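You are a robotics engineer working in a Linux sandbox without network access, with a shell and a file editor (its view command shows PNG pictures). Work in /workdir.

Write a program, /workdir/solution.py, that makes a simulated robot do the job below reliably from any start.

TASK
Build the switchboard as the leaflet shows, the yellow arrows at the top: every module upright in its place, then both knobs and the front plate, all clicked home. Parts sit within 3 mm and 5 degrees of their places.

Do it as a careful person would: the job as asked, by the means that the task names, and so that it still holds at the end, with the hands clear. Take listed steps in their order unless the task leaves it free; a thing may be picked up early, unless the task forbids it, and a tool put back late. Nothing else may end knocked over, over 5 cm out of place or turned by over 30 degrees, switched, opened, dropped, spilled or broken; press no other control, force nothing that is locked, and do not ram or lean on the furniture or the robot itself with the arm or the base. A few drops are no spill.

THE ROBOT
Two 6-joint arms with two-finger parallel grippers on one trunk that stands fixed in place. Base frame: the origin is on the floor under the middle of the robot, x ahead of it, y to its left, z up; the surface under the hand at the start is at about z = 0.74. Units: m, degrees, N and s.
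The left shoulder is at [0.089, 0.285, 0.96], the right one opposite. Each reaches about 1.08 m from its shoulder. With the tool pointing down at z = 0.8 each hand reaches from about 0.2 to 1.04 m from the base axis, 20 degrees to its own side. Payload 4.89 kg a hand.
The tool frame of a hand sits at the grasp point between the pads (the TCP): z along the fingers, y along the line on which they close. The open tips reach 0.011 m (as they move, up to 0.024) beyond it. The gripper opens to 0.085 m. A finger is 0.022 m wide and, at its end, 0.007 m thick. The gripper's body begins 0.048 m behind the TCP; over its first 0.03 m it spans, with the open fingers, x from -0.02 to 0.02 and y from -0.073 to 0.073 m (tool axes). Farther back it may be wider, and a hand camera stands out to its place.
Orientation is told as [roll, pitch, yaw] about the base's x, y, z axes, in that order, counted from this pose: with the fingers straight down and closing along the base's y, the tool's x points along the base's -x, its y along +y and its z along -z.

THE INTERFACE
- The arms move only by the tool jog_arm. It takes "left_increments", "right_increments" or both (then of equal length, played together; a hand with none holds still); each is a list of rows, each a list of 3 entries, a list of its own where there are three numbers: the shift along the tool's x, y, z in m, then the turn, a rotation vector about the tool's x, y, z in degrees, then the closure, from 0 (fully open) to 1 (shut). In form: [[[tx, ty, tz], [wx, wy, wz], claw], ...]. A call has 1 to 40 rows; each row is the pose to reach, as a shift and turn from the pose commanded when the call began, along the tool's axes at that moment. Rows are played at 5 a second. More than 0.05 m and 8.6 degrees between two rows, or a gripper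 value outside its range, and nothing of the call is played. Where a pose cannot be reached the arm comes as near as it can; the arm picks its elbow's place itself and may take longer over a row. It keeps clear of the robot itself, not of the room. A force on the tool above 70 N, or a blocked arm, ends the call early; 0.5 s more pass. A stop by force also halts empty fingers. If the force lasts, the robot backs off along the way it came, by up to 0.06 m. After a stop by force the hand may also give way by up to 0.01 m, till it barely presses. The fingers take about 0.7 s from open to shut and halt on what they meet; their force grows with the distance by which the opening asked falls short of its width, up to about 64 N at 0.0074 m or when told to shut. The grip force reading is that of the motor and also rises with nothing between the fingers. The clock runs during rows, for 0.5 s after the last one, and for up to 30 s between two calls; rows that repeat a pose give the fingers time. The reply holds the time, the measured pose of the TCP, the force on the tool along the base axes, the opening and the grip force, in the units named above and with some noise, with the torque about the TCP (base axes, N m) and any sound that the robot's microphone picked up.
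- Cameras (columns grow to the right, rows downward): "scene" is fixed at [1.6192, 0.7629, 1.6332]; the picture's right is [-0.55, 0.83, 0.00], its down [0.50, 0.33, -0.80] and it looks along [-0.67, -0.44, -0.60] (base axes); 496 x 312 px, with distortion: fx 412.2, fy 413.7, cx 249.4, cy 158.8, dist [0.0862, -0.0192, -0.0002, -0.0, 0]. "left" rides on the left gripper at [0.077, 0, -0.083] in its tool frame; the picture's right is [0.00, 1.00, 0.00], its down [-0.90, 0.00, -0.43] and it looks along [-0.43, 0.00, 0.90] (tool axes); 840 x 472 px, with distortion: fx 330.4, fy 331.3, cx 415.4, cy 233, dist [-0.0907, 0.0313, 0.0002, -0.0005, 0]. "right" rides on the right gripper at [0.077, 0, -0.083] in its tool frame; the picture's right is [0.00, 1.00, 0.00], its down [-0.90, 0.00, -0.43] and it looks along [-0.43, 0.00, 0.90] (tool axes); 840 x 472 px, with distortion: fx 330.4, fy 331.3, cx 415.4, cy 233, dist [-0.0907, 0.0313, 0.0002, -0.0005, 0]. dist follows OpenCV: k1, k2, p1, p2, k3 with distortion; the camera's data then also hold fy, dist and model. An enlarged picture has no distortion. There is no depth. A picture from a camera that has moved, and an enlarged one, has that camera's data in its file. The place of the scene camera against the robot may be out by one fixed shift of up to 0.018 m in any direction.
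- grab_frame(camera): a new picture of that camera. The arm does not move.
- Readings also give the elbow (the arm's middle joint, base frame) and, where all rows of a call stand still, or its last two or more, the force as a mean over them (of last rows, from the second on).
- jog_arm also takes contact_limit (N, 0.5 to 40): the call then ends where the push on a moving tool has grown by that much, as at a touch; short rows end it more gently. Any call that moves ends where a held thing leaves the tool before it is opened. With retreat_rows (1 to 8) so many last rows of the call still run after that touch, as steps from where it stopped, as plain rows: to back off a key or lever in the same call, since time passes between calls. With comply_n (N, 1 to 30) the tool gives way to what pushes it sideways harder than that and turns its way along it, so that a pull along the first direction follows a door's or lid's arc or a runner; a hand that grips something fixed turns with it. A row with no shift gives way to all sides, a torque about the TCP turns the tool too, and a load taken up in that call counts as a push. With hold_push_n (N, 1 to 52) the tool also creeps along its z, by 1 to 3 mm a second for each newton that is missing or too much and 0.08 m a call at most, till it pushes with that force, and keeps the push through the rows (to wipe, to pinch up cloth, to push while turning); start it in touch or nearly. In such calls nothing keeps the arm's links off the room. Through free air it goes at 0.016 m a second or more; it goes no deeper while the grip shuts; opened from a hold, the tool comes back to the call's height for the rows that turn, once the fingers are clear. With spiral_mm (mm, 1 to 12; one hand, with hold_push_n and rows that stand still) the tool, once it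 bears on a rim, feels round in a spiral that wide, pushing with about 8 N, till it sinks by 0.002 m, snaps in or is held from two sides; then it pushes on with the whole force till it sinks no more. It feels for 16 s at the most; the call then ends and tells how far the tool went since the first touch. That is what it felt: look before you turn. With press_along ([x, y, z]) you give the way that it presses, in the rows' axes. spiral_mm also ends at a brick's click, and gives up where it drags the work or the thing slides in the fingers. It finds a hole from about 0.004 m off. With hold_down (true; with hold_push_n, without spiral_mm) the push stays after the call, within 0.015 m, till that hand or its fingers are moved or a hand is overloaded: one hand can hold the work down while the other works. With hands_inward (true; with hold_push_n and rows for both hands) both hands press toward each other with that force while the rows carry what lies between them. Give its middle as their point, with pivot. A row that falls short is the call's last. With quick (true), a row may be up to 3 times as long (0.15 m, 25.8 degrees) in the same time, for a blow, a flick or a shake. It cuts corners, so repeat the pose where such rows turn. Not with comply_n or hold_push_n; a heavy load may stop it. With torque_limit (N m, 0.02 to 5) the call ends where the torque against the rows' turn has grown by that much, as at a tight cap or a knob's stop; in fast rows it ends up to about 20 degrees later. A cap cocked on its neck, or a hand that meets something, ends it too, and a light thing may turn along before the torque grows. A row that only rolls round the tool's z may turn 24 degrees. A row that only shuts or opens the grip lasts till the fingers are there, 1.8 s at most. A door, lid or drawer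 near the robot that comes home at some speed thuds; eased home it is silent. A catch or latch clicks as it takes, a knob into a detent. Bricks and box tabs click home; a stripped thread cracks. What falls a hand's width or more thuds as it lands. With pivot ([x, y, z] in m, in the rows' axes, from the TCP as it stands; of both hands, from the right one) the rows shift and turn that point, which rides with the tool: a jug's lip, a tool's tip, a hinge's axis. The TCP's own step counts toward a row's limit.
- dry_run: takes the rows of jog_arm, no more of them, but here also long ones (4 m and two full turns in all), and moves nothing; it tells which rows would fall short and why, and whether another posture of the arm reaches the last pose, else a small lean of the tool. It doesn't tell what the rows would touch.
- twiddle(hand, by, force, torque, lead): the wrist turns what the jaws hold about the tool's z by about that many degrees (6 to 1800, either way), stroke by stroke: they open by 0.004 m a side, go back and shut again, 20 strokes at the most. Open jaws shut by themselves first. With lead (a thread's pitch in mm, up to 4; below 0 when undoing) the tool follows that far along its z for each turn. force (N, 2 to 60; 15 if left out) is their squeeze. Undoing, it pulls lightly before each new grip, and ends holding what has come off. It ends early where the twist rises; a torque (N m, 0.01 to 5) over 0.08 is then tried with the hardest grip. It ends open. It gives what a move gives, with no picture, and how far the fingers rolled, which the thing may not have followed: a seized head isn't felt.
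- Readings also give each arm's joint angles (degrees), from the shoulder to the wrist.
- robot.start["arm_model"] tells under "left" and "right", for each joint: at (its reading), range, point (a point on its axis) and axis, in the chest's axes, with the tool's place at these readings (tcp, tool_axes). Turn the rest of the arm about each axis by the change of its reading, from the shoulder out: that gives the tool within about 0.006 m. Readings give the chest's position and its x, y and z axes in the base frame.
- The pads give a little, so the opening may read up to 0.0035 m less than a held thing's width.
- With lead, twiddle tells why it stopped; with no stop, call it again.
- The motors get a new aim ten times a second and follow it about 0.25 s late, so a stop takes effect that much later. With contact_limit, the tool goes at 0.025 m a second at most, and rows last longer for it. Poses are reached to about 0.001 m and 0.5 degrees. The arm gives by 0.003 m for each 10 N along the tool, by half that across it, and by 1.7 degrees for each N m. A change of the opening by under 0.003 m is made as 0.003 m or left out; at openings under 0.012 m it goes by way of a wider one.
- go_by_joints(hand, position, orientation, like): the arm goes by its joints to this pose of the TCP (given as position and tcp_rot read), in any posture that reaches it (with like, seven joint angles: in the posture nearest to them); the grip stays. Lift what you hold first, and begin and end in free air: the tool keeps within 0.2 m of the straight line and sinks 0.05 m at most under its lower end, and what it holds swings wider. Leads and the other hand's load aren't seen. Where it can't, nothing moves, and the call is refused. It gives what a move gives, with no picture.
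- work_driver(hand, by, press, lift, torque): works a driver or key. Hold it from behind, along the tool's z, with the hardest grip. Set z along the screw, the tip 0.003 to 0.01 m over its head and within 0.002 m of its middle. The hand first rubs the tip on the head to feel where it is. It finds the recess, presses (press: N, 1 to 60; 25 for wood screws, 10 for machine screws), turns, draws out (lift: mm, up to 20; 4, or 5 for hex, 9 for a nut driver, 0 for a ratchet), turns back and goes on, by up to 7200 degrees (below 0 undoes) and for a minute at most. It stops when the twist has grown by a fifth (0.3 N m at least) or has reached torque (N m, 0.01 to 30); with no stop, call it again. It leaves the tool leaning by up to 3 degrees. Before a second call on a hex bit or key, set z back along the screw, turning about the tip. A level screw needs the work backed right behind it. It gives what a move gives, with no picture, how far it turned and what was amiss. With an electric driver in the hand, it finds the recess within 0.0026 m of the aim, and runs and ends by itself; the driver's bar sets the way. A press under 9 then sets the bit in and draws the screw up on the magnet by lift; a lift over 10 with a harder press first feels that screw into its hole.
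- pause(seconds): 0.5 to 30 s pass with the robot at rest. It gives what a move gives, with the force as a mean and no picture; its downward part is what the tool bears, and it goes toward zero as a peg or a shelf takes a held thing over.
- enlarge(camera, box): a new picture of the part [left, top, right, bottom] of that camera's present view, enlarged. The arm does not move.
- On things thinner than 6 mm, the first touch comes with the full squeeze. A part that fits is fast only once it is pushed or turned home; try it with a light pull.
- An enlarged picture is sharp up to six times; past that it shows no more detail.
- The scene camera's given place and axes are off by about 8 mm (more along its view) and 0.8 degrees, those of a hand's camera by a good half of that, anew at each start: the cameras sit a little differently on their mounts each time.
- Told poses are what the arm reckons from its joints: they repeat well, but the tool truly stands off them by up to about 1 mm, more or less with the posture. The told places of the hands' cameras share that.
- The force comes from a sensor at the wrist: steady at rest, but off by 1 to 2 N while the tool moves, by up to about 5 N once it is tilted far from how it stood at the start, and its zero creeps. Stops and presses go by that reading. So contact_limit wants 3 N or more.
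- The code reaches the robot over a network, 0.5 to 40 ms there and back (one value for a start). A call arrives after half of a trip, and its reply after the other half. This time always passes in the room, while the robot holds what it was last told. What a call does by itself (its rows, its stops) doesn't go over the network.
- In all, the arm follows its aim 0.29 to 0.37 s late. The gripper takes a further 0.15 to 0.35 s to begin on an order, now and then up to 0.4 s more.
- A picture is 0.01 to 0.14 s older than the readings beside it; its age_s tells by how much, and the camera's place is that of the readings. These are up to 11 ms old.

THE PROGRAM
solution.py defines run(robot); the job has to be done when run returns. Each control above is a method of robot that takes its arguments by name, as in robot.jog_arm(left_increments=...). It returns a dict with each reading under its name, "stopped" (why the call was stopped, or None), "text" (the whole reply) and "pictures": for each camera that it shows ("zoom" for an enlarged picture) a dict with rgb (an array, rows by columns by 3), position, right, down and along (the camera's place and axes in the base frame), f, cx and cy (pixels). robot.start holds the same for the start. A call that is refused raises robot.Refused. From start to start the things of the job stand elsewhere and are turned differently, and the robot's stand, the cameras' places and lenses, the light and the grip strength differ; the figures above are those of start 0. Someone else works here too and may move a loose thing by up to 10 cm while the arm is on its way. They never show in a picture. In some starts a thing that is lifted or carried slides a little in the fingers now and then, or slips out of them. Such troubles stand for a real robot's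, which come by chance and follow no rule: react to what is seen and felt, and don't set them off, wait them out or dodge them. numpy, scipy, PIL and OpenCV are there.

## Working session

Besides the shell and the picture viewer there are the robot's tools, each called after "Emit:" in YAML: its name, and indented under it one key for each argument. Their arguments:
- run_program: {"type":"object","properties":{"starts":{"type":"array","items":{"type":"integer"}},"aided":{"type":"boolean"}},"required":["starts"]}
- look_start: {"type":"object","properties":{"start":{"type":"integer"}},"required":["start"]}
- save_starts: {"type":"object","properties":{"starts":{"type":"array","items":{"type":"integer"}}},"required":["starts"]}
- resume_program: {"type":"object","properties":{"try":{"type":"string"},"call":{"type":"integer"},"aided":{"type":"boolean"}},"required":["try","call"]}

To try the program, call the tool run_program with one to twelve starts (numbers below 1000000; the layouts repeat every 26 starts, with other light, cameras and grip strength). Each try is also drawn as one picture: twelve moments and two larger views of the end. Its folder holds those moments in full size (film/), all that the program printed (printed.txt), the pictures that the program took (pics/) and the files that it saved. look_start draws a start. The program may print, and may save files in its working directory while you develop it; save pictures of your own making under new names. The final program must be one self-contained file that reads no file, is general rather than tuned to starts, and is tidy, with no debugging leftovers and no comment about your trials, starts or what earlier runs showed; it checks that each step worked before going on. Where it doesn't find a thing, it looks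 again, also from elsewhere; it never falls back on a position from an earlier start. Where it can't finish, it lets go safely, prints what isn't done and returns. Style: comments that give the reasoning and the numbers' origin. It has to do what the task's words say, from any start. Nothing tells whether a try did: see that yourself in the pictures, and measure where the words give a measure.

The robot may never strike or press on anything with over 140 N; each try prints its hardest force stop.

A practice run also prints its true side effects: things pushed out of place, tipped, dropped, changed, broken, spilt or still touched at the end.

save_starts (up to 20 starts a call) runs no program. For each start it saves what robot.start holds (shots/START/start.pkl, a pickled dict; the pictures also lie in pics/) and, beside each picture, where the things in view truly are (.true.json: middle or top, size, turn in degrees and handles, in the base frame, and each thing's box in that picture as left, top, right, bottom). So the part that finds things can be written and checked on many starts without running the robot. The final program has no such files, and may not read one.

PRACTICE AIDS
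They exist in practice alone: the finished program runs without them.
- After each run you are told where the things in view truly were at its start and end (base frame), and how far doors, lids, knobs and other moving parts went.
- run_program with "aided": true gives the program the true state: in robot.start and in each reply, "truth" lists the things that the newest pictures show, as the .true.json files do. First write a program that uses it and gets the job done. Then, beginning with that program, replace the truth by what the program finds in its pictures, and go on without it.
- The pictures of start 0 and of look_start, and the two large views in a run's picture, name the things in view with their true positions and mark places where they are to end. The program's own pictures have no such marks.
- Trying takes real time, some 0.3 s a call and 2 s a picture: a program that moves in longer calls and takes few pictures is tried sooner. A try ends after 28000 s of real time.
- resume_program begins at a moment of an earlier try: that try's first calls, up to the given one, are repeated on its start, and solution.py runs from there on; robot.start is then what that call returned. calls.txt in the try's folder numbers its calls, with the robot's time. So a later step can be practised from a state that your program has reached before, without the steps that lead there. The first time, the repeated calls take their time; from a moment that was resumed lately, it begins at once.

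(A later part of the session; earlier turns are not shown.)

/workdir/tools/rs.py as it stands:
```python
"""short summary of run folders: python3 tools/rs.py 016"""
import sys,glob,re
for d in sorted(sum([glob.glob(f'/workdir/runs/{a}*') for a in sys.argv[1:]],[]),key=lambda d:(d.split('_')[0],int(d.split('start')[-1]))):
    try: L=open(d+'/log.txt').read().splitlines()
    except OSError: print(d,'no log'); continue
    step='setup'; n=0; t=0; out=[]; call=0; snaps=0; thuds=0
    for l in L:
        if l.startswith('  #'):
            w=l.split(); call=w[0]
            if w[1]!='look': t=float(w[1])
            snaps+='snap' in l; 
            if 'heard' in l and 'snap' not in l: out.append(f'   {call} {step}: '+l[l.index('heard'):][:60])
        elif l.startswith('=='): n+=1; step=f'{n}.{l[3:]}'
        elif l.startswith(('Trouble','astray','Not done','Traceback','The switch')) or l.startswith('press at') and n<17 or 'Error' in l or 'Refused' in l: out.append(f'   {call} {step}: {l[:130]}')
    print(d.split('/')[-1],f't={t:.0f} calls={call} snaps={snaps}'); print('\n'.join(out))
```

```bash
cd /workdir; ls; ls runs 2>/dev/null | tail; python3 tools/rs.py 020 | grep -v astray | cut -c1-130
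```

```text
core.py
data
log.txt
pics
runs
shots
solution.py
src
src_017
src_018
src_old
start0
tools
view
020_start27
020_start28
020_start29
020_start31
020_start32
020_start33
020_start34
020_start35
020_start36
020_start37
020_start26 t=753 calls=#421 snaps=17
   #273 13.charger: Trouble: stopped in row 2 (left hand): the held thing left the tool; the commanded pose is now the measured on
   #418 17.front plate: The switchboard is built.
020_start27 t=799 calls=#434 snaps=17
   #165 7.fan regulator: Trouble: stopped in row 16 (left hand): the held thing left the tool; the commanded pose is now the measu
   #431 17.front plate: The switchboard is built.
020_start28 t=716 calls=#415 snaps=17
   #40 1.two-way switch: Trouble: the box isn't where it was
   #120 3.light switch: press at 0.9414181433592892
   #288 12.power switch: press at 1.1631830180521205
   #412 17.front plate: The switchboard is built.
020_start29 t=718 calls=#386 snaps=17
   #383 17.front plate: The switchboard is built.
020_start31 t=647 calls=#388 snaps=17
   #385 17.front plate: The switchboard is built.
020_start32 t=922 calls=#483 snaps=17
   #211 10.dimmer: Trouble: stopped in row 9 (left hand): the held thing left the tool; the commanded pose is now the measured one
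   #403 17.front plate: Trouble: stopped in row 2 (left hand): the held thing left the tool; the commanded pose is now the measure
   #433 17.front plate: Trouble: no way to take the front plate
   #480 17.front plate: The switchboard is built.
020_start33 t=642 calls=#365 snaps=17
   #362 17.front plate: The switchboard is built.
020_start34 t=855 calls=#437 snaps=17
   #331 16.black knob: Trouble: no black knob is to be seen
   #434 17.front plate: The switchboard is built.
020_start35 t=712 calls=#389 snaps=17
   #386 17.front plate: The switchboard is built.
020_start36 t=715 calls=#397 snaps=17
   #394 17.front plate: The switchboard is built.
020_start37 t=687 calls=#374 snaps=17
   #371 17.front plate: The switchboard is built.
```

```bash
cd /workdir; wc -l src/*.py; cat tools/build.sh; ls runs/020_start32 runs/020_start32/film; cat src/p1_base.py src/p2_shapes.py
```

```text
   84 src/p1_base.py
  229 src/p2_shapes.py
  305 src/p3_vision.py
  154 src/p4_arm.py
  292 src/p5_world.py
  199 src/p6_hand.py
  628 src/p7_job.py
 1891 total
#!/bin/bash
cd /workdir; cat src/p*.py > core.py
if [ -n "$1" ]; then cat core.py "$@" > solution.py; else cp core.py solution.py; fi
runs/020_start32:
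calls.txt
film
film.png
log.txt
pics
printed.txt
r_211.pkl
r_403.pkl
r_433.pkl
s10_259.pkl
s11_274.pkl
s12_289.pkl
s13_316.pkl
s14_331.pkl
s15_349.pkl
s16_378.pkl
s17_480.pkl
s1_47.pkl
s2_62.pkl
s3_77.pkl
s4_92.pkl
s5_119.pkl
s6_147.pkl
s7_162.pkl
s8_177.pkl
s9_204.pkl
solution.py

runs/020_start32/film:
00_0s.png
01_30s.png
02_94s.png
03_124s.png
04_156s.png
05_218s.png
06_274s.png
07_380s.png
08_485s.png
09_599s.png
10_822s.png
11_922s.png
from collections import Counter, namedtuple
from contextlib import suppress
from copy import copy
from functools import lru_cache
from itertools import islice, product
from operator import itemgetter

import cv2
import numpy as np
from scipy.ndimage import gaussian_filter
from scipy.spatial import ConvexHull
from scipy.spatial.distance import cdist
from scipy.spatial.transform import Rotation

inv, norm, first = np.linalg.inv, np.linalg.norm, itemgetter(0)
MM = 1e-3
X, Y, UP = np.eye(3)


class Trouble(Exception):
    """A step did not work; the caller looks again and decides what to do."""


# ---------------------------------------------------------------- geometry

def turn(axis, degrees):
    return Rotation.from_euler(axis, degrees, degrees=True).as_matrix()


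def pose(p=(0, 0, 0), R=None):
    T = np.eye(4)
    T[:3, 3] = p
    if R is not None:
        T[:3, :3] = R
    return T


def twist(x):
    """The pose for a shift (m) and a rotation vector (rad)."""
    return pose(x[:3], Rotation.from_rotvec(x[3:]).as_matrix())


def apply(T, points):
    return np.asarray(points) @ T[:3, :3].T + T[:3, 3]


def shifted(T, by):
    return pose(by) @ T


def raised(T, by):
    return shifted(T, by * UP)


def backed(T, by):
    return T @ pose([0, 0, -by])


def spun(T, degrees):
    return T @ pose(R=turn("z", degrees))


def heading(v):
    return np.degrees(np.arctan2(v[1], v[0]))


def wrap(degrees):
    return (degrees + 180) % 360 - 180


def angle_between(A, B):
    return np.degrees(Rotation.from_matrix(A[:3, :3].T @ B[:3, :3]).magnitude())


DOWN = np.diag([-1.0, 1.0, -1.0])  # the tool's axes at roll = pitch = yaw = 0


def hand_axes(yaw, pitch=0.0):
    """Jaws level. A pitch above 0 lifts the camera's side of the hand."""
    return turn("z", yaw) @ turn("y", pitch) @ DOWN


def hand_yaw(T):
    return wrap(heading(T[:3, 1]) - 90)


# ---------------------------------------------------------------- shapes
# All sizes are in mm, measured in close pictures of the parts.

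def oblong(x0, x1, y0, y1, z):
    return np.array([[x0, y0, z], [x1, y0, z], [x1, y1, z], [x0, y1, z]], float)


def centred(w, h, z, x=0.0, y=0.0):
    return oblong(x - w / 2, x + w / 2, y - h / 2, y + h / 2, z)


def disc(r, z, x=0.0, y=0.0, n=10):
    a = 2 * np.pi * np.arange(n) / n
    r = r * 2 / (1 + np.cos(np.pi / n))  # so that the sides straddle the true circle
    return np.column_stack([x + r * np.cos(a), y + r * np.sin(a), np.full(n, z)])


def block(x0, x1, y0, y1, z0, z1, paint=None):
    return oblong(x0, x1, y0, y1, z0), oblong(x0, x1, y0, y1, z1), paint


def unit_normal(face):
    n = np.cross(face, np.roll(face, -1, 0)).sum(0)
    return n / norm(n)


def within(face, points):
    """Which points, seen along the normal of a convex face, lie inside it."""
    inward = np.cross(unit_normal(face), np.roll(face, -1, 0) - face)
    return (((points[:, None] - face) * inward).sum(2) >= 0).all(1)


def scatter(face, spacing):
    """Points spread over a convex face, and the area that each stands for."""
    n = unit_normal(face)
    u = (face[1] - face[0]) / norm(face[1] - face[0])
    axes = np.array([u, np.cross(n, u)])
    flat = (face - face[0]) @ axes.T
    low, size = flat.min(0), np.ptp(flat, axis=0)
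    counts = np.maximum(1, np.round(size / spacing)).astype(int)
    grid = np.stack(np.meshgrid(*[(np.arange(k) + 0.5) / k for k in counts]), -1).reshape(-1, 2)
    points = face[0] + (low + grid * size) @ axes
    return points[within(face, points)], size.prod() / counts.prod()


class Shape:
    """Convex solids (lower outline, upper outline, paint) and flat marks (outline, paint).

    It keeps points on its skin, to compare colours, and points on its edges, to fit a pose.
    Of a flat thing, given with its outlines, only the top counts.
    """

    def __init__(self, solids, marks=(), spacing=None, outlines=None):
        faces, self.hulls, lines = [], [], []
        planes = np.zeros((len(solids), max(len(s[0]) for s in solids) + 2, 4))
        planes[..., 3] = -1
        for k, (low, high, paint) in enumerate(solids):
            low, high, n = low * MM, high * MM, len(low)
            own = [low[::-1], high] + [np.array([low[i - 1], low[i], high[i], high[i - 1]]) for i in range(n)]
            planes[k, :n + 2] = [[*unit_normal(f), -unit_normal(f) @ f[0]] for f in own]
            faces += [(f, paint) for f in own]
            self.hulls.append(np.vstack([low, high]))
            lines += [(ring[i - 1], ring[i]) for ring in (low, high) for i in range(n)]
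            lines += list(zip(low, high)) if n == 4 else []
        self.planes, self.corners = planes, np.vstack(self.hulls)
        self.low, self.high = self.corners.min(0), self.corners.max(0)
        self.middle = (self.low + self.high) / 2
        marks = [(outline * MM, paint) for outline, paint in marks]
        self.faces = faces + marks
        if spacing:
            rings = [m[0] for m in marks]
            if outlines is not None:
                faces = [(face, paint) for face, paint in faces if unit_normal(face)[2] > 0.9]
                lines, rings = [], rings + [o * MM for o in outlines]
            self.cover(faces, marks, spacing * MM)
            self.trace(lines + [(ring[i - 1], ring[i]) for ring in rings for i in range(len(ring))], spacing * MM)

    def depth(self, points):
        """How far outside the shape each point is (below 0 inside); near corners a little too small."""
        return (points @ self.planes[..., :3].transpose(0, 2, 1) + self.planes[:, None, :, 3]).max(2).min(0)

    def cover(self, faces, marks, spacing):
        rows = []
        for k, (face, paint) in enumerate(faces + marks):
            is_mark, n = k >= len(faces), unit_normal(face)
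            points, area = scatter(face, spacing / 2 if is_mark else spacing)
            keep = self.depth(points + 0.2 * MM * n) > 0
            for mark, _ in [] if is_mark else marks:
                keep &= ~(within(mark, points) & (abs((points - mark[0]) @ unit_normal(mark)) < MM))
            rows += [(p, n, area, PAINTS[paint], is_mark) for p in points[keep]]
        self.skin, self.normals, self.areas, self.paints, self.marked = map(np.array, zip(*rows))
        self.order = np.argsort(np.arange(len(rows)) * 0.618034 % 1)  # any first few are evenly spread

    def trace(self, lines, spacing):
        rows = {}
        for a, b in lines:
            n = max(1, round(norm(b - a) / spacing))
            for t in (np.arange(n) + 0.5) / n:
                rows[tuple(np.round(a + t * (b - a), 6))] = (b - a) / norm(b - a)
        self.rim, self.rim_along = np.array(list(rows)), np.array(list(rows.values()))

    def resting(self, down):
        """The turn that lays the shape on the side toward `down`, and how high its middle then is."""
        hull = ConvexHull(self.corners - self.middle).equations
        *normal, offset = hull[np.argmax(hull[:, :3] @ down / -hull[:, 3])]
        return Rotation.align_vectors([-UP], [normal])[0].as_matrix(), -offset

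    def hides(self, points, eye):
        """Which points lie behind the shape for an eye; all in the shape's own frame."""
        normals, offsets = self.planes[..., :3], self.planes[..., 3]
        at_point = points @ normals.transpose(0, 2, 1) + offsets[:, None] + 0.05 * MM
        at_eye = (normals @ eye + offsets)[:, None] + 0.05 * MM
        cross = at_point / np.where(at_point == at_eye, 1e-12, at_point - at_eye)
        enter = np.where(at_point > 0, np.where(at_eye > 0, 2, cross), 0).max(2)
        leave = np.where((at_point <= 0) & (at_eye > 0), cross, 1).min(2)
        return (enter < leave).any(0)


class Group:
    """(shape, pose) pairs that move as one; enough of a Shape to fit its edges."""

    def __init__(self, members):
        self.members, self.middle = members, members[0][0].middle
        self.rim = np.vstack([apply(T, shape.rim) for shape, T in members])
        self.rim_along = np.vstack([shape.rim_along @ T[:3, :3].T for shape, T in members])

    def hides(self, points, eye):
        hidden = np.zeros(len(points), bool)
        for shape, T in self.members:
            hidden[~hidden] = shape.hides(apply(inv(T), points[~hidden]), apply(inv(T), eye))
        return hidden


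# Colours of faces that look up, in a picture scaled so that the bench's wood has the colour WOOD.
WOOD = np.array([165.0, 136.0, 92.0])
PAINTS = {"white": (230, 225, 201), "grey": (144, 144, 135), "dark": (74, 74, 70), "black": (68, 67, 62),
          "yellow": (216, 175, 39), "red": (175, 66, 58), "blue": (77, 108, 162), "green": (86, 184, 76),
          "steel": (178, 178, 170), "box": (96, 96, 92), "label": (228, 198, 95), "brown": (104, 81, 61),
          "paper": (190, 185, 167), "print": (76, 62, 49), "hole": (42, 41, 37)}

PITCH, ROW_PITCH = 22.5, 66.0  # of the box's slots along a row, and of its rows
LENGTH, NECK, FACE = 44.6, 22.0, 32.0  # a module's length; heights of its head's underside and face
BOX_TOP, KNOB_HEIGHT, SHAFT_TOP, PLATE_THICK = 46.0, 16.0, 44.0, 8.0


def module_shape(units, paint, extra=(), marks=()):
    """A head on a dark body with a tapered foot. It stands on z = 0, its top end toward +y."""
    width = units * PITCH - 0.6
    solids = [(centred(width - 7.7, 35.8, 0), centred(width - 3.3, 40.2, 4.5), "dark"),
              (centred(width - 3.3, 40.2, 4.5), centred(width - 3.3, 40.2, NECK), "dark"),
              (centred(width, LENGTH, NECK), centred(width, LENGTH, FACE), paint)]
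    return Shape(solids + list(extra), marks, spacing=2.2)


def switch_shape(paint, mark):
    top = centred(18.2, 38.2, FACE + 0.9)
    top[:2, 2] = FACE + 3.0  # the rocker stands out farther at the lower end
    flag = centred(10, 4, FACE + 1.5, y=13.5)
    return module_shape(1, paint, [(centred(18.2, 38.2, FACE), top, paint)], [(flag, mark)])


def dial_shape(paint, mark, dots):
    marks = [(disc(1.65, FACE, 18 * np.cos(a), 18 * np.sin(a), 6), mark)
             for a in np.radians(np.linspace(-30, 210, dots))]
    marks.append((np.array([[-9, -19.5, FACE], [9, -19.5, FACE], [9, -15, FACE]]), mark))
    return module_shape(2, paint, [(disc(3, FACE, n=8), disc(2.8, SHAFT_TOP, n=8), "steel")], marks)


def knob_shape(radius, paint):
    ring = lambda r, z: disc(r, z, n=20)
    bevel, bore = KNOB_HEIGHT - 1.5, (disc(3.4, 0)[::-1], "hole")
    return Shape([(ring(radius - 0.3, 0), ring(radius, bevel), paint),
                  (ring(radius, bevel), ring(radius - 1.5, KNOB_HEIGHT), paint)], [bore], spacing=2.2)


def frame_shape(size, window, heights, edges_at, paint, marks=()):
    """A slab with three windows, one for each row, on walls if it is off the ground.

    It lies between the two `heights`; its edges are plain to see at the heights `edges_at`.
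    """
    (w, h), (a, b) = np.array(size) / 2, np.array(window) / 2
    ys = [-h, -ROW_PITCH - b, -ROW_PITCH + b, -b, b, ROW_PITCH - b, ROW_PITCH + b, h]
    solids = [block(-a, a, y0, y1, *heights, paint) for y0, y1 in zip(ys[::2], ys[1::2])]
    solids += [block(-w, -a, -h, h, *heights, paint), block(a, w, -h, h, *heights, paint)]
    if heights[0]:
        walls = [(-w, 3 - w, -h, h), (w - 3, w, -h, h), (-w, w, -h, 3 - h), (-w, w, h - 3, h)]
        solids += [block(*wall, 0, heights[0], paint) for wall in walls]
    outlines = [centred(*size, z) for z in edges_at]
    outlines += [centred(*window, z, y=k * ROW_PITCH) for z in edges_at for k in (-1, 0, 1)]
    return Shape(solids, marks, spacing=5, outlines=outlines)


def leaflet_shape():
    """The board in its own plane, with the dark pictures of the finished switchboard."""
    quad = lambda *corners: np.pad(np.array(corners, float), [(0, 0), (0, 1)])
    marks = [(oblong(107, 194, 12, 115, 0), "print"), (quad((5, 43), (77, 30), (96, 102), (23, 115)), "print"),
             (quad((-92, 37), (-27, 25), (-9, 91), (-75, 102)), "print"),
             (quad((-195, 155), (-125, 143), (-107, 222), (-177, 234)), "box")]
    shape = Shape([block(-210, 210, 0, 300, -4, 0, "paper")], marks, spacing=12, outlines=[])
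    outline = oblong(-210, 210, 0, 300, 0) * MM
    shape.trace([(outline[i - 1], outline[i]) for i in range(4)], 8 * MM)
    return shape


SHAPES = {
    "light switch": switch_shape("white", "red"),
    "two-way switch": switch_shape("grey", "red"),
    "bell push": switch_shape("yellow", "black"),
    "power switch": switch_shape("red", "white"),
    "charger": module_shape(1, "black", marks=[(centred(7.4, 12.2, FACE, y=y), "steel") for y in (-6.8, 9.8)]
                            + [(disc(1.9, FACE, y=-17.5, n=6), "green")]),
    "five-pin insert": module_shape(2, "white", marks=[
        (disc(r, FACE, x, y, 8), "black")
        for r, x, y in [(4.4, 0, 12.3), (2.4, -10.3, 0), (2.4, 10.3, 0), (3.2, -9.6, -10), (3.2, 9.6, -10)]]),
    "fan regulator": dial_shape("blue", "white", 5),
    "dimmer": dial_shape("grey", "black", 11),
    "white knob": knob_shape(14, "white"),
    "black knob": knob_shape(12, "black"),
    "front plate": frame_shape((191.6, 227.8), (136.9, 46.9), (0, PLATE_THICK), (0, PLATE_THICK), "brown"),
}
PLATE, DIVIDER = SHAPES["front plate"], ROW_PITCH - 46.9  # the width of the plate's bars between two windows
BOX = frame_shape((171.8, 207.8), (132.1, 41.1), (BOX_TOP - 4, BOX_TOP), (BOX_TOP,), "box",
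                  [(centred(60, 13, BOX_TOP, y=95.5), "label")])
BOX_BAR = ROW_PITCH - 41.1
LEAFLET = leaflet_shape()
LEAFLET_REST = pose([0, 0, 4 * MM], turn("x", 60))  # it leans back on its stand
BATTENS = 24.5  # the height of the battens on which the plate waits
```

```bash
cd /workdir; cat src/p3_vision.py
```

```text
# ---------------------------------------------------------------- vision

def tones(rgb):
    """Brightness and two hues on a log scale; the 20 keeps the grain of dark pixels small."""
    r, g, b = np.moveaxis(np.log(np.asarray(rgb, np.float32) + 20), -1, 0)
    return np.stack([(r + g + b) / 3, r - g, g - b], -1)


def wood_colour(rgb):
    """The median colour of the light, orange pixels, or None where there are few."""
    pixels = cv2.resize(rgb, None, fx=0.2, fy=0.2, interpolation=cv2.INTER_AREA).reshape(-1, 3).astype(float)
    light, red, yellow = tones(pixels).T
    wood = (red > 0.04) & (red < 0.36) & (yellow > 0.17) & (yellow < 0.6) & (light > 4.45)
    if wood.mean() < 0.04:
        return None
    wood &= light > np.percentile(light[wood], 30)
    return np.median(pixels[wood], 0)


class View:
    """An enlarged (so undistorted) picture, its camera, and what of the hand is in the way."""

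    def __init__(self, picture, mount, wood, tool, gap):
        u, _, v = np.linalg.svd(np.column_stack([picture[k] for k in ("right", "down", "along")]))
        self.told = pose(picture["position"], u @ v)
        self.camera = self.told @ mount
        self.f, self.centre = picture["f"], np.array([picture["cx"], picture["cy"]])
        self.rgb, self.tool, self.hand = picture["rgb"], tool, [(hand_shape(gap), tool)]
        self.size = np.array(self.rgb.shape[1::-1])
        own = wood_colour(self.rgb)
        self.wood = wood if own is None else own
        rgb = cv2.GaussianBlur(self.rgb.astype(np.float32), (0, 0), 0.8) * (WOOD / self.wood).astype(np.float32)
        self.roots = 16 * np.sqrt(rgb + 4)  # so that edges between dark faces count too
        self.tones = tones(rgb)
        light, red, yellow = np.moveaxis(self.tones - tones(WOOD), -1, 0)
        # Shadows make the wood much darker, but hardly change its hue.
        self.woodiness = np.exp(-0.5 * ((light / np.where(light > 0, 0.16, 0.42)) ** 2
                                        + (red / 0.055) ** 2 + (yellow / 0.075) ** 2), dtype=np.float32)
        self.ground = np.log(STRAY + self.woodiness)

    @property
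    def eye(self):
        return self.camera[:3, 3]

    def project(self, points, camera=None):
        camera = self.camera if camera is None else camera
        q = (points - camera[:3, 3]) @ camera[:3, :3]
        return q[..., :2] / np.maximum(q[..., 2:], 0.01) * self.f + self.centre

    def pixels(self):
        return np.dstack(np.meshgrid(*map(np.arange, self.size)))

    def on_plane(self, pixels, z):
        flat = (np.asarray(pixels, float) - self.centre) / self.f
        rays = np.concatenate([flat, np.ones_like(flat[..., :1])], -1) @ self.camera[:3, :3].T
        return self.eye + rays * (z - self.eye[2]) / np.minimum(rays[..., 2:], -0.05)

    def framed(self, points, border=2):
        uv = self.project(points)
        return ((uv > border) & (uv < self.size - 1 - border)).all(-1)

    def clear(self, points, others=()):
        """Which points are in the picture and not behind the hand or the given (shape, pose) pairs."""
        seen = self.framed(points)
        for shape, T in self.hand + list(others):
            if seen.any():
                back = inv(T)
                seen[seen] = ~shape.hides(apply(back, points[seen]), apply(back, self.eye))
        return seen

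    def outline(self, things, grow=0):
        """The pixels that (shape, pose) pairs cover, grown by so many pixels."""
        mask = np.zeros(self.size[::-1], np.uint8)
        for shape, T in things:
            for hull in shape.hulls:
                points = apply(T, hull)
                ahead = (points - self.eye) @ self.camera[:3, 2:3] - 0.02
                a, b = np.nonzero((ahead > 0) & (ahead <= 0).T)  # what reaches behind the camera is cut off
                cuts = points[a] + (points[b] - points[a]) * ahead[a] / (ahead[a] - ahead[b])
                points = np.vstack([points[ahead[:, 0] > 0], cuts])
                if len(points):
                    cv2.fillConvexPoly(mask, cv2.convexHull(self.project(points).round().astype(np.int32)), 1)
        return cv2.dilate(mask, np.ones((2 * grow + 1,) * 2, np.uint8)) > 0

    def draw(self, things, bench):
        """What each pixel would show of the hand, the things or the bench: a number for the surface, and its depth."""
        rays = np.dstack([(self.pixels() - self.centre) / self.f, np.ones(self.size[::-1])])
        depth = (bench - self.eye[2]) / np.minimum(rays @ self.camera[2, :3], -0.05)
        surfaces = np.zeros(depth.shape, np.uint8)
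        for shape, T in self.hand + things:
            for face, paint in shape.faces:
                face = apply(T, face)
                corners = (face - self.eye) @ self.camera[:3, :3]
                normal = unit_normal(corners)
                if normal @ corners[0] < -MM and corners[:, 2].min() > 0.01:
                    outline = self.project(face).round().astype(np.int32)
                    at = np.nonzero(cv2.fillConvexPoly(np.zeros(depth.shape, np.uint8), outline, 1))
                    z = normal @ corners[0] / np.minimum(rays[at] @ normal, -1e-6)
                    nearer = z < depth[at] + MM  # marks come after the faces that they are on
                    at = at[0][nearer], at[1][nearer]
                    surfaces[at] = 2 * [*PAINTS, None].index(paint) + 1 + (unit_normal(face)[2] > 0.7)
                    depth[at] = z[nearer]
        return surfaces, np.float32(depth)

    def edges(self, points, along, reach):
        """Looks across each edge, `reach` pixels either way: the pixel found, the way across, a weight."""
        uv = self.project(points)
        tangent = self.project(points + 0.1 * MM * along) - uv
        tangent /= norm(tangent, axis=1, keepdims=True) + 1e-12
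        across = tangent[:, ::-1] * [1, -1]
        steps = np.arange(-reach - 1, reach + 2)
        grid = (uv[:, None, None] + steps[:, None, None] * across[:, None, None]
                + np.array([-2, 0, 2])[:, None] * tangent[:, None, None]).astype(np.float32).reshape(len(uv), -1, 2)
        profile = cv2.remap(self.roots, grid[..., 0], grid[..., 1], cv2.INTER_LINEAR,
                            borderMode=cv2.BORDER_REPLICATE).reshape(len(uv), len(steps), 3, 3).mean(2)
        slope = norm(profile[:, 2:] - profile[:, :-2], axis=2) / 2
        before, here, after, steps = slope[:, :-2], slope[:, 1:-1], slope[:, 2:], steps[2:-2]
        merit = (here >= before) * (here >= after) * np.minimum(here, 15) * np.exp(-(steps / reach) ** 2)
        best = (np.arange(len(uv)), merit.argmax(1))
        bend = np.minimum(before[best] - 2 * here[best] + after[best], -1e-6)
        offset = steps[best[1]] + np.clip(0.5 * (before[best] - after[best]) / bend, -0.5, 0.5)
        weight = (merit[best] > 0) * (here[best] > 2) * np.minimum(here[best] / 8, 1)
        return uv + offset[:, None] * across, across, weight


STRAY = 0.012  # the likelihood of a colour that is neither wood nor the expected paint
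TONE_SPREAD = np.array([0.15, 0.06, 0.07])  # how far a paint's tones vary with the light
SIDE_LIGHT = np.array([0.53, 0.47, 0.39])  # upright faces are dimmer, and lit warmly by the bench


def commonness(views, surfaces=0):
    """For each picture, the log of how usual each pixel's colour is among all pixels of the same surface."""
    cells = np.array([np.clip((view.tones - [3, -1, -1]) / TONE_SPREAD * 2, 0, 63).astype(int) @ [4096, 64, 1]
                      for view in views], np.int32)
    usual = np.zeros(cells.shape, np.float32)
    for surface in np.unique(surfaces):
        own = np.broadcast_to(np.equal(surfaces, surface), cells.shape)
        shares = np.bincount(cells[own], minlength=64 ** 3).reshape(64, 64, 64) / own.sum()
        usual[own] = gaussian_filter(shares, 2).ravel()[cells[own]] * (8 * np.pi) ** 1.5  # a kernel of height 1
    return np.log(STRAY + usual)


def colour_evidence(view, at, paints, up, ground):
    """The log odds that pixels show these paints, on faces that look up so far, and not the ground."""
    expected = tones(paints * (SIDE_LIGHT + (1 - SIDE_LIGHT) * up))
    spread = ((1 + 0.6 * (1 - up)) * TONE_SPREAD + 0.2 * abs(expected) * [0, 1, 1]).astype(np.float32)
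    match = np.log(0.5) - 0.5 * (((view.tones[at] - expected) / spread) ** 2).sum(-1)
    # A wrong colour counts against it only so far, and most where the bench shows through.
    return np.maximum(match - ground[at], np.log(0.15 * STRAY) - view.ground[at], dtype=np.float32)


def likeness(shape, T, view, others=(), shifts=None, count=None):
    """How much better the shape at T explains the colours than the bare bench does.

    Returns the evidence summed over the seen skin, and that skin's area (both in mm^2);
    with shifts, one sum for each shift of T, taken from `count` points.
    """
    eye = apply(inv(T), view.eye)
    rays = eye - shape.skin
    facing = (rays * shape.normals).sum(1) / norm(rays, axis=1)
    pick = shape.order[facing[shape.order] > 0.05]
    every, pick = len(pick) / max(1, len(pick[:count])), pick[:count]
    pick = pick[~shape.hides(shape.skin[pick], eye)]
    if shifts is None:
        pick = pick[view.clear(apply(T, shape.skin[pick]), others)]
    weights = shape.areas[pick] * facing[pick] * every / MM ** 2 * np.where(shape.marked[pick], 2, 1)
    uv = view.project(apply(T, shape.skin[pick])[None] + (0 if shifts is None else shifts[:, None])).round().astype(int)
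    at = np.clip(uv[..., 1], 0, view.size[1] - 1), np.clip(uv[..., 0], 0, view.size[0] - 1)
    up = np.clip(shape.normals[pick] @ T[2, :3], -0.5, 1)[:, None]
    evidence = colour_evidence(view, at, shape.paints[pick], up, view.ground) * ((uv >= 0) & (uv < view.size)).all(-1)
    return (evidence[0] if shifts is None else evidence) @ weights, weights.sum()


def seen_edges(shape, T, view, others, reach):
    """Which of the shape's edge points are in view, with what View.edges finds for them."""
    points = apply(T, shape.rim)
    seen = view.clear(points, [(shape, T)] + list(others))
    if not seen.any():
        return seen, np.zeros((0, 2)), np.zeros((0, 2)), np.zeros(0)
    pixels = int(np.clip(reach * view.f / norm(points[seen].mean(0) - view.eye), 3, 60))
    return (seen, *view.edges(points[seen], shape.rim_along[seen] @ T[:3, :3].T, pixels))


FLAT = np.array([1, 1, 0, 0, 0, 1.0])  # a thing that rests on a known height: x, y and turn are free
MOUNT_PLAY = np.array([5 * MM] * 3 + [0.01] * 3)  # the task's figure for how a hand's camera sits


def fit(shape, T, views, others=(), free=FLAT, reaches=(4, 2.5, 1.5, 0.8, 0.6), axes=np.eye(3), mount=np.zeros(6)):
    """Moves the shape's edges onto the pictures' edges.

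    `free` says how far (m, rad) the pose may stray along and about `axes`, `mount` the same for the
    camera on the hand (the views are then corrected), `reaches` (mm) how far edges are sought in
    each round. Returns the pose and the share of edge points that then agree.
    """
    frame, cameras = pose(apply(T, shape.middle), axes), [view.camera for view in views]
    local, spread = inv(frame) @ T, np.concatenate([free, mount])
    placed = lambda x: frame @ twist(x[:6]) @ local
    x, loose, share = np.zeros(12), np.flatnonzero(spread), 0.0
    for reach in reaches:
        found = [seen_edges(shape, placed(x), view, others, reach * MM) for view in views]
        found = [(shape.rim[seen], *rest) for seen, *rest in found]
        weights = np.concatenate([f[3] for f in found])
        if (weights > 0).sum() < 12:
            return placed(x), 0.0
        scale = np.concatenate([norm(apply(placed(x), f[0]) - view.eye, axis=1) / view.f for f, view in zip(found, views)])

        def misses(x):
            now, error = placed(x), twist(x[6:])
            return scale * np.concatenate([((view.project(apply(now, points), camera @ error) - pixels) * across).sum(1)
                                           for view, camera, (points, pixels, across, _) in zip(views, cameras, found)])

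        for _ in range(3):
            miss = misses(x)
            slopes = np.column_stack([(misses(x + 1e-5 * np.eye(12)[k]) - miss) / 1e-5 for k in loose])
            # Neighbouring points err alike, so each counts as if it were only good to 1 mm.
            w = weights / (1 + (miss / np.maximum(0.25 * reach * MM, 0.5 * scale)) ** 2) / MM ** 2
            prior = 1 / spread[loose] ** 2
            x[loose] -= np.linalg.solve(slopes.T * w @ slopes + np.diag(prior), slopes.T * w @ miss + prior * x[loose])
        share = np.mean((weights > 0) & (abs(misses(x)) < np.maximum(0.5 * MM, 1.2 * scale)))
        for view, camera in zip(views, cameras):
            view.camera = camera @ twist(x[6:])
    return placed(x), share


class Hunt:
    """Seeks a shape in any pose by its colours, in pictures of a scene that is known but for the `gaudy` things."""

    def __init__(self, shape, views, things, gaudy, bench):
        surfaces, self.depths = zip(*[view.draw(things, bench) for view in views])
        self.shape, self.views, self.random = shape, [copy(view) for view in views], np.random.default_rng(0)
        # The plate can cover a surface whole, so its colour is weighed against all that the pictures show.
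        for view, ground in zip(self.views, commonness(views, 0 if shape is PLATE else surfaces)):
            view.ground = np.where(view.outline(gaudy, 15), 0, ground)
        self.pick, self.size = shape.order[:120], max(shape.high[1], 0.02)  # about half of its length
        paints, self.which = np.unique(shape.paints[self.pick], axis=0, return_inverse=True)
        self.evidence = [np.maximum(-3, [[colour_evidence(view, ..., paint, up, view.ground) for up in (0, 0.5, 1)]
                                         for paint in paints]) for view in self.views]

    def sights(self, points, slack):
        """For each view: the points' rays, their pixels, which are in the picture, and which not behind a known thing."""
        for view, depth in zip(self.views, self.depths):
            rays, uv = points - view.eye, view.project(points).round().astype(int)
            u, v = np.moveaxis(np.clip(uv, 0, view.size - 1), -1, 0)
            yield rays, (v, u), (u == uv[..., 0]) & (v == uv[..., 1]), rays @ view.camera[:3, 2] < depth[v, u] + slack

    def likely(self, places):
        """Of the places, those where all pictures show the shape's paints out of place; the likeliest first."""
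        rating = 0
        for view, evidence, (rays, at, framed, clear) in zip(self.views, self.evidence, self.sights(places, 12 * MM)):
            odd = gaussian_filter(np.maximum(0, evidence.max((0, 1))), self.size / 3 * view.f / np.median(norm(rays, axis=1)))
            rating = rating + np.log(0.2 + odd[at] * framed * clear)
        while len(places):
            best = places[rating.argmax()]
            yield best
            apart = norm(places - best, axis=1) > self.size
            places, rating = places[apart], rating[apart]

    def scores(self, middles, turns):
        if len(middles) > 1500:  # in lots, to save memory
            return np.concatenate([self.scores(middles[k:k + 1500], turns[k:k + 1500]) for k in range(0, len(middles), 1500)])
        shape, pick, back, total = self.shape, self.pick, turns.as_matrix().transpose(0, 2, 1), 0
        points, normals = (shape.skin[pick] - shape.middle) @ back + middles[:, None], shape.normals[pick] @ back
        up = np.clip(2 * normals[..., 2], 0, 2).round().astype(int)
        for evidence, (rays, at, framed, clear) in zip(self.evidence, self.sights(points, 2 * MM)):
            facing = np.maximum(0, -(rays * normals).sum(2) / norm(rays, axis=2))
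            # Hidden skin counts against a pose, or else the shape would be sought inside other things.
            total = total + np.where(clear, evidence[(self.which.ravel(), up, *at)], -0.5) * facing * framed
        return total @ (shape.areas[pick] * np.where(shape.marked[pick], 2, 1))

    def climb(self, middles, turns, count=50, steps=24):
        """The best of the poses each climb by random steps that get ever smaller. Returns them, the best first."""
        best = np.argsort(-self.scores(middles, turns))[:count]
        for size in np.geomspace(6 * MM, 0.7 * MM, 12):
            best, moves = np.repeat(best, steps), self.random.normal(0, size, (2, count * steps, 3))
            moves[:, ::steps] = 0
            middles = middles[best] + moves[0]
            turns = Rotation.from_rotvec(moves[1] / self.shape.high[1]) * turns[best]
            rated = self.scores(middles, turns)
            best = rated.reshape(count, steps).argmax(1) + steps * np.arange(count)
        best = best[np.argsort(-rated[best])]
        return middles[best], turns[best]

    def poses(self, place):
        """The best few poses near a place. It searches twice, since a part looks much the same in several turns."""
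        turns, spreads = Rotation.from_quat(self.random.normal(size=(6000, 4))), [self.size / 3, 2 * MM]
        if self.shape is PLATE:  # nothing on the bench is high enough to tilt it much
            turns = Rotation.from_euler("xyz", self.random.normal(size=(30000, 3)) * [0.3, 0.3, 10])
            spreads = [[0.05, 0.05, 0.02], 6 * MM]
        for spread in spreads:
            middles, climbed = self.climb(place + self.random.normal(0, spread, (len(turns), 3)), turns)
            place = middles[0]
        found = []
        for middle, R in zip(middles, climbed.as_matrix()):
            T = pose(middle, R) @ pose(-self.shape.middle)
            if all(angle_between(T, other) > 12 for other in found):
                found.append(T)
        return found[:8]

    def variants(self, T):
        """Poses that a fit of edges may have mistaken for T: a little off, and turned by right angles."""
        jolts = self.random.normal(size=(10, 6)) * np.repeat([1.5 * MM, 3 * MM / self.shape.high[1]], 3)
        middle = pose(self.shape.middle)
        return [spun(T, a) for a in (90, 180, 270)] + [T @ middle @ twist(jolt) @ inv(middle) for jolt in jolts]
```

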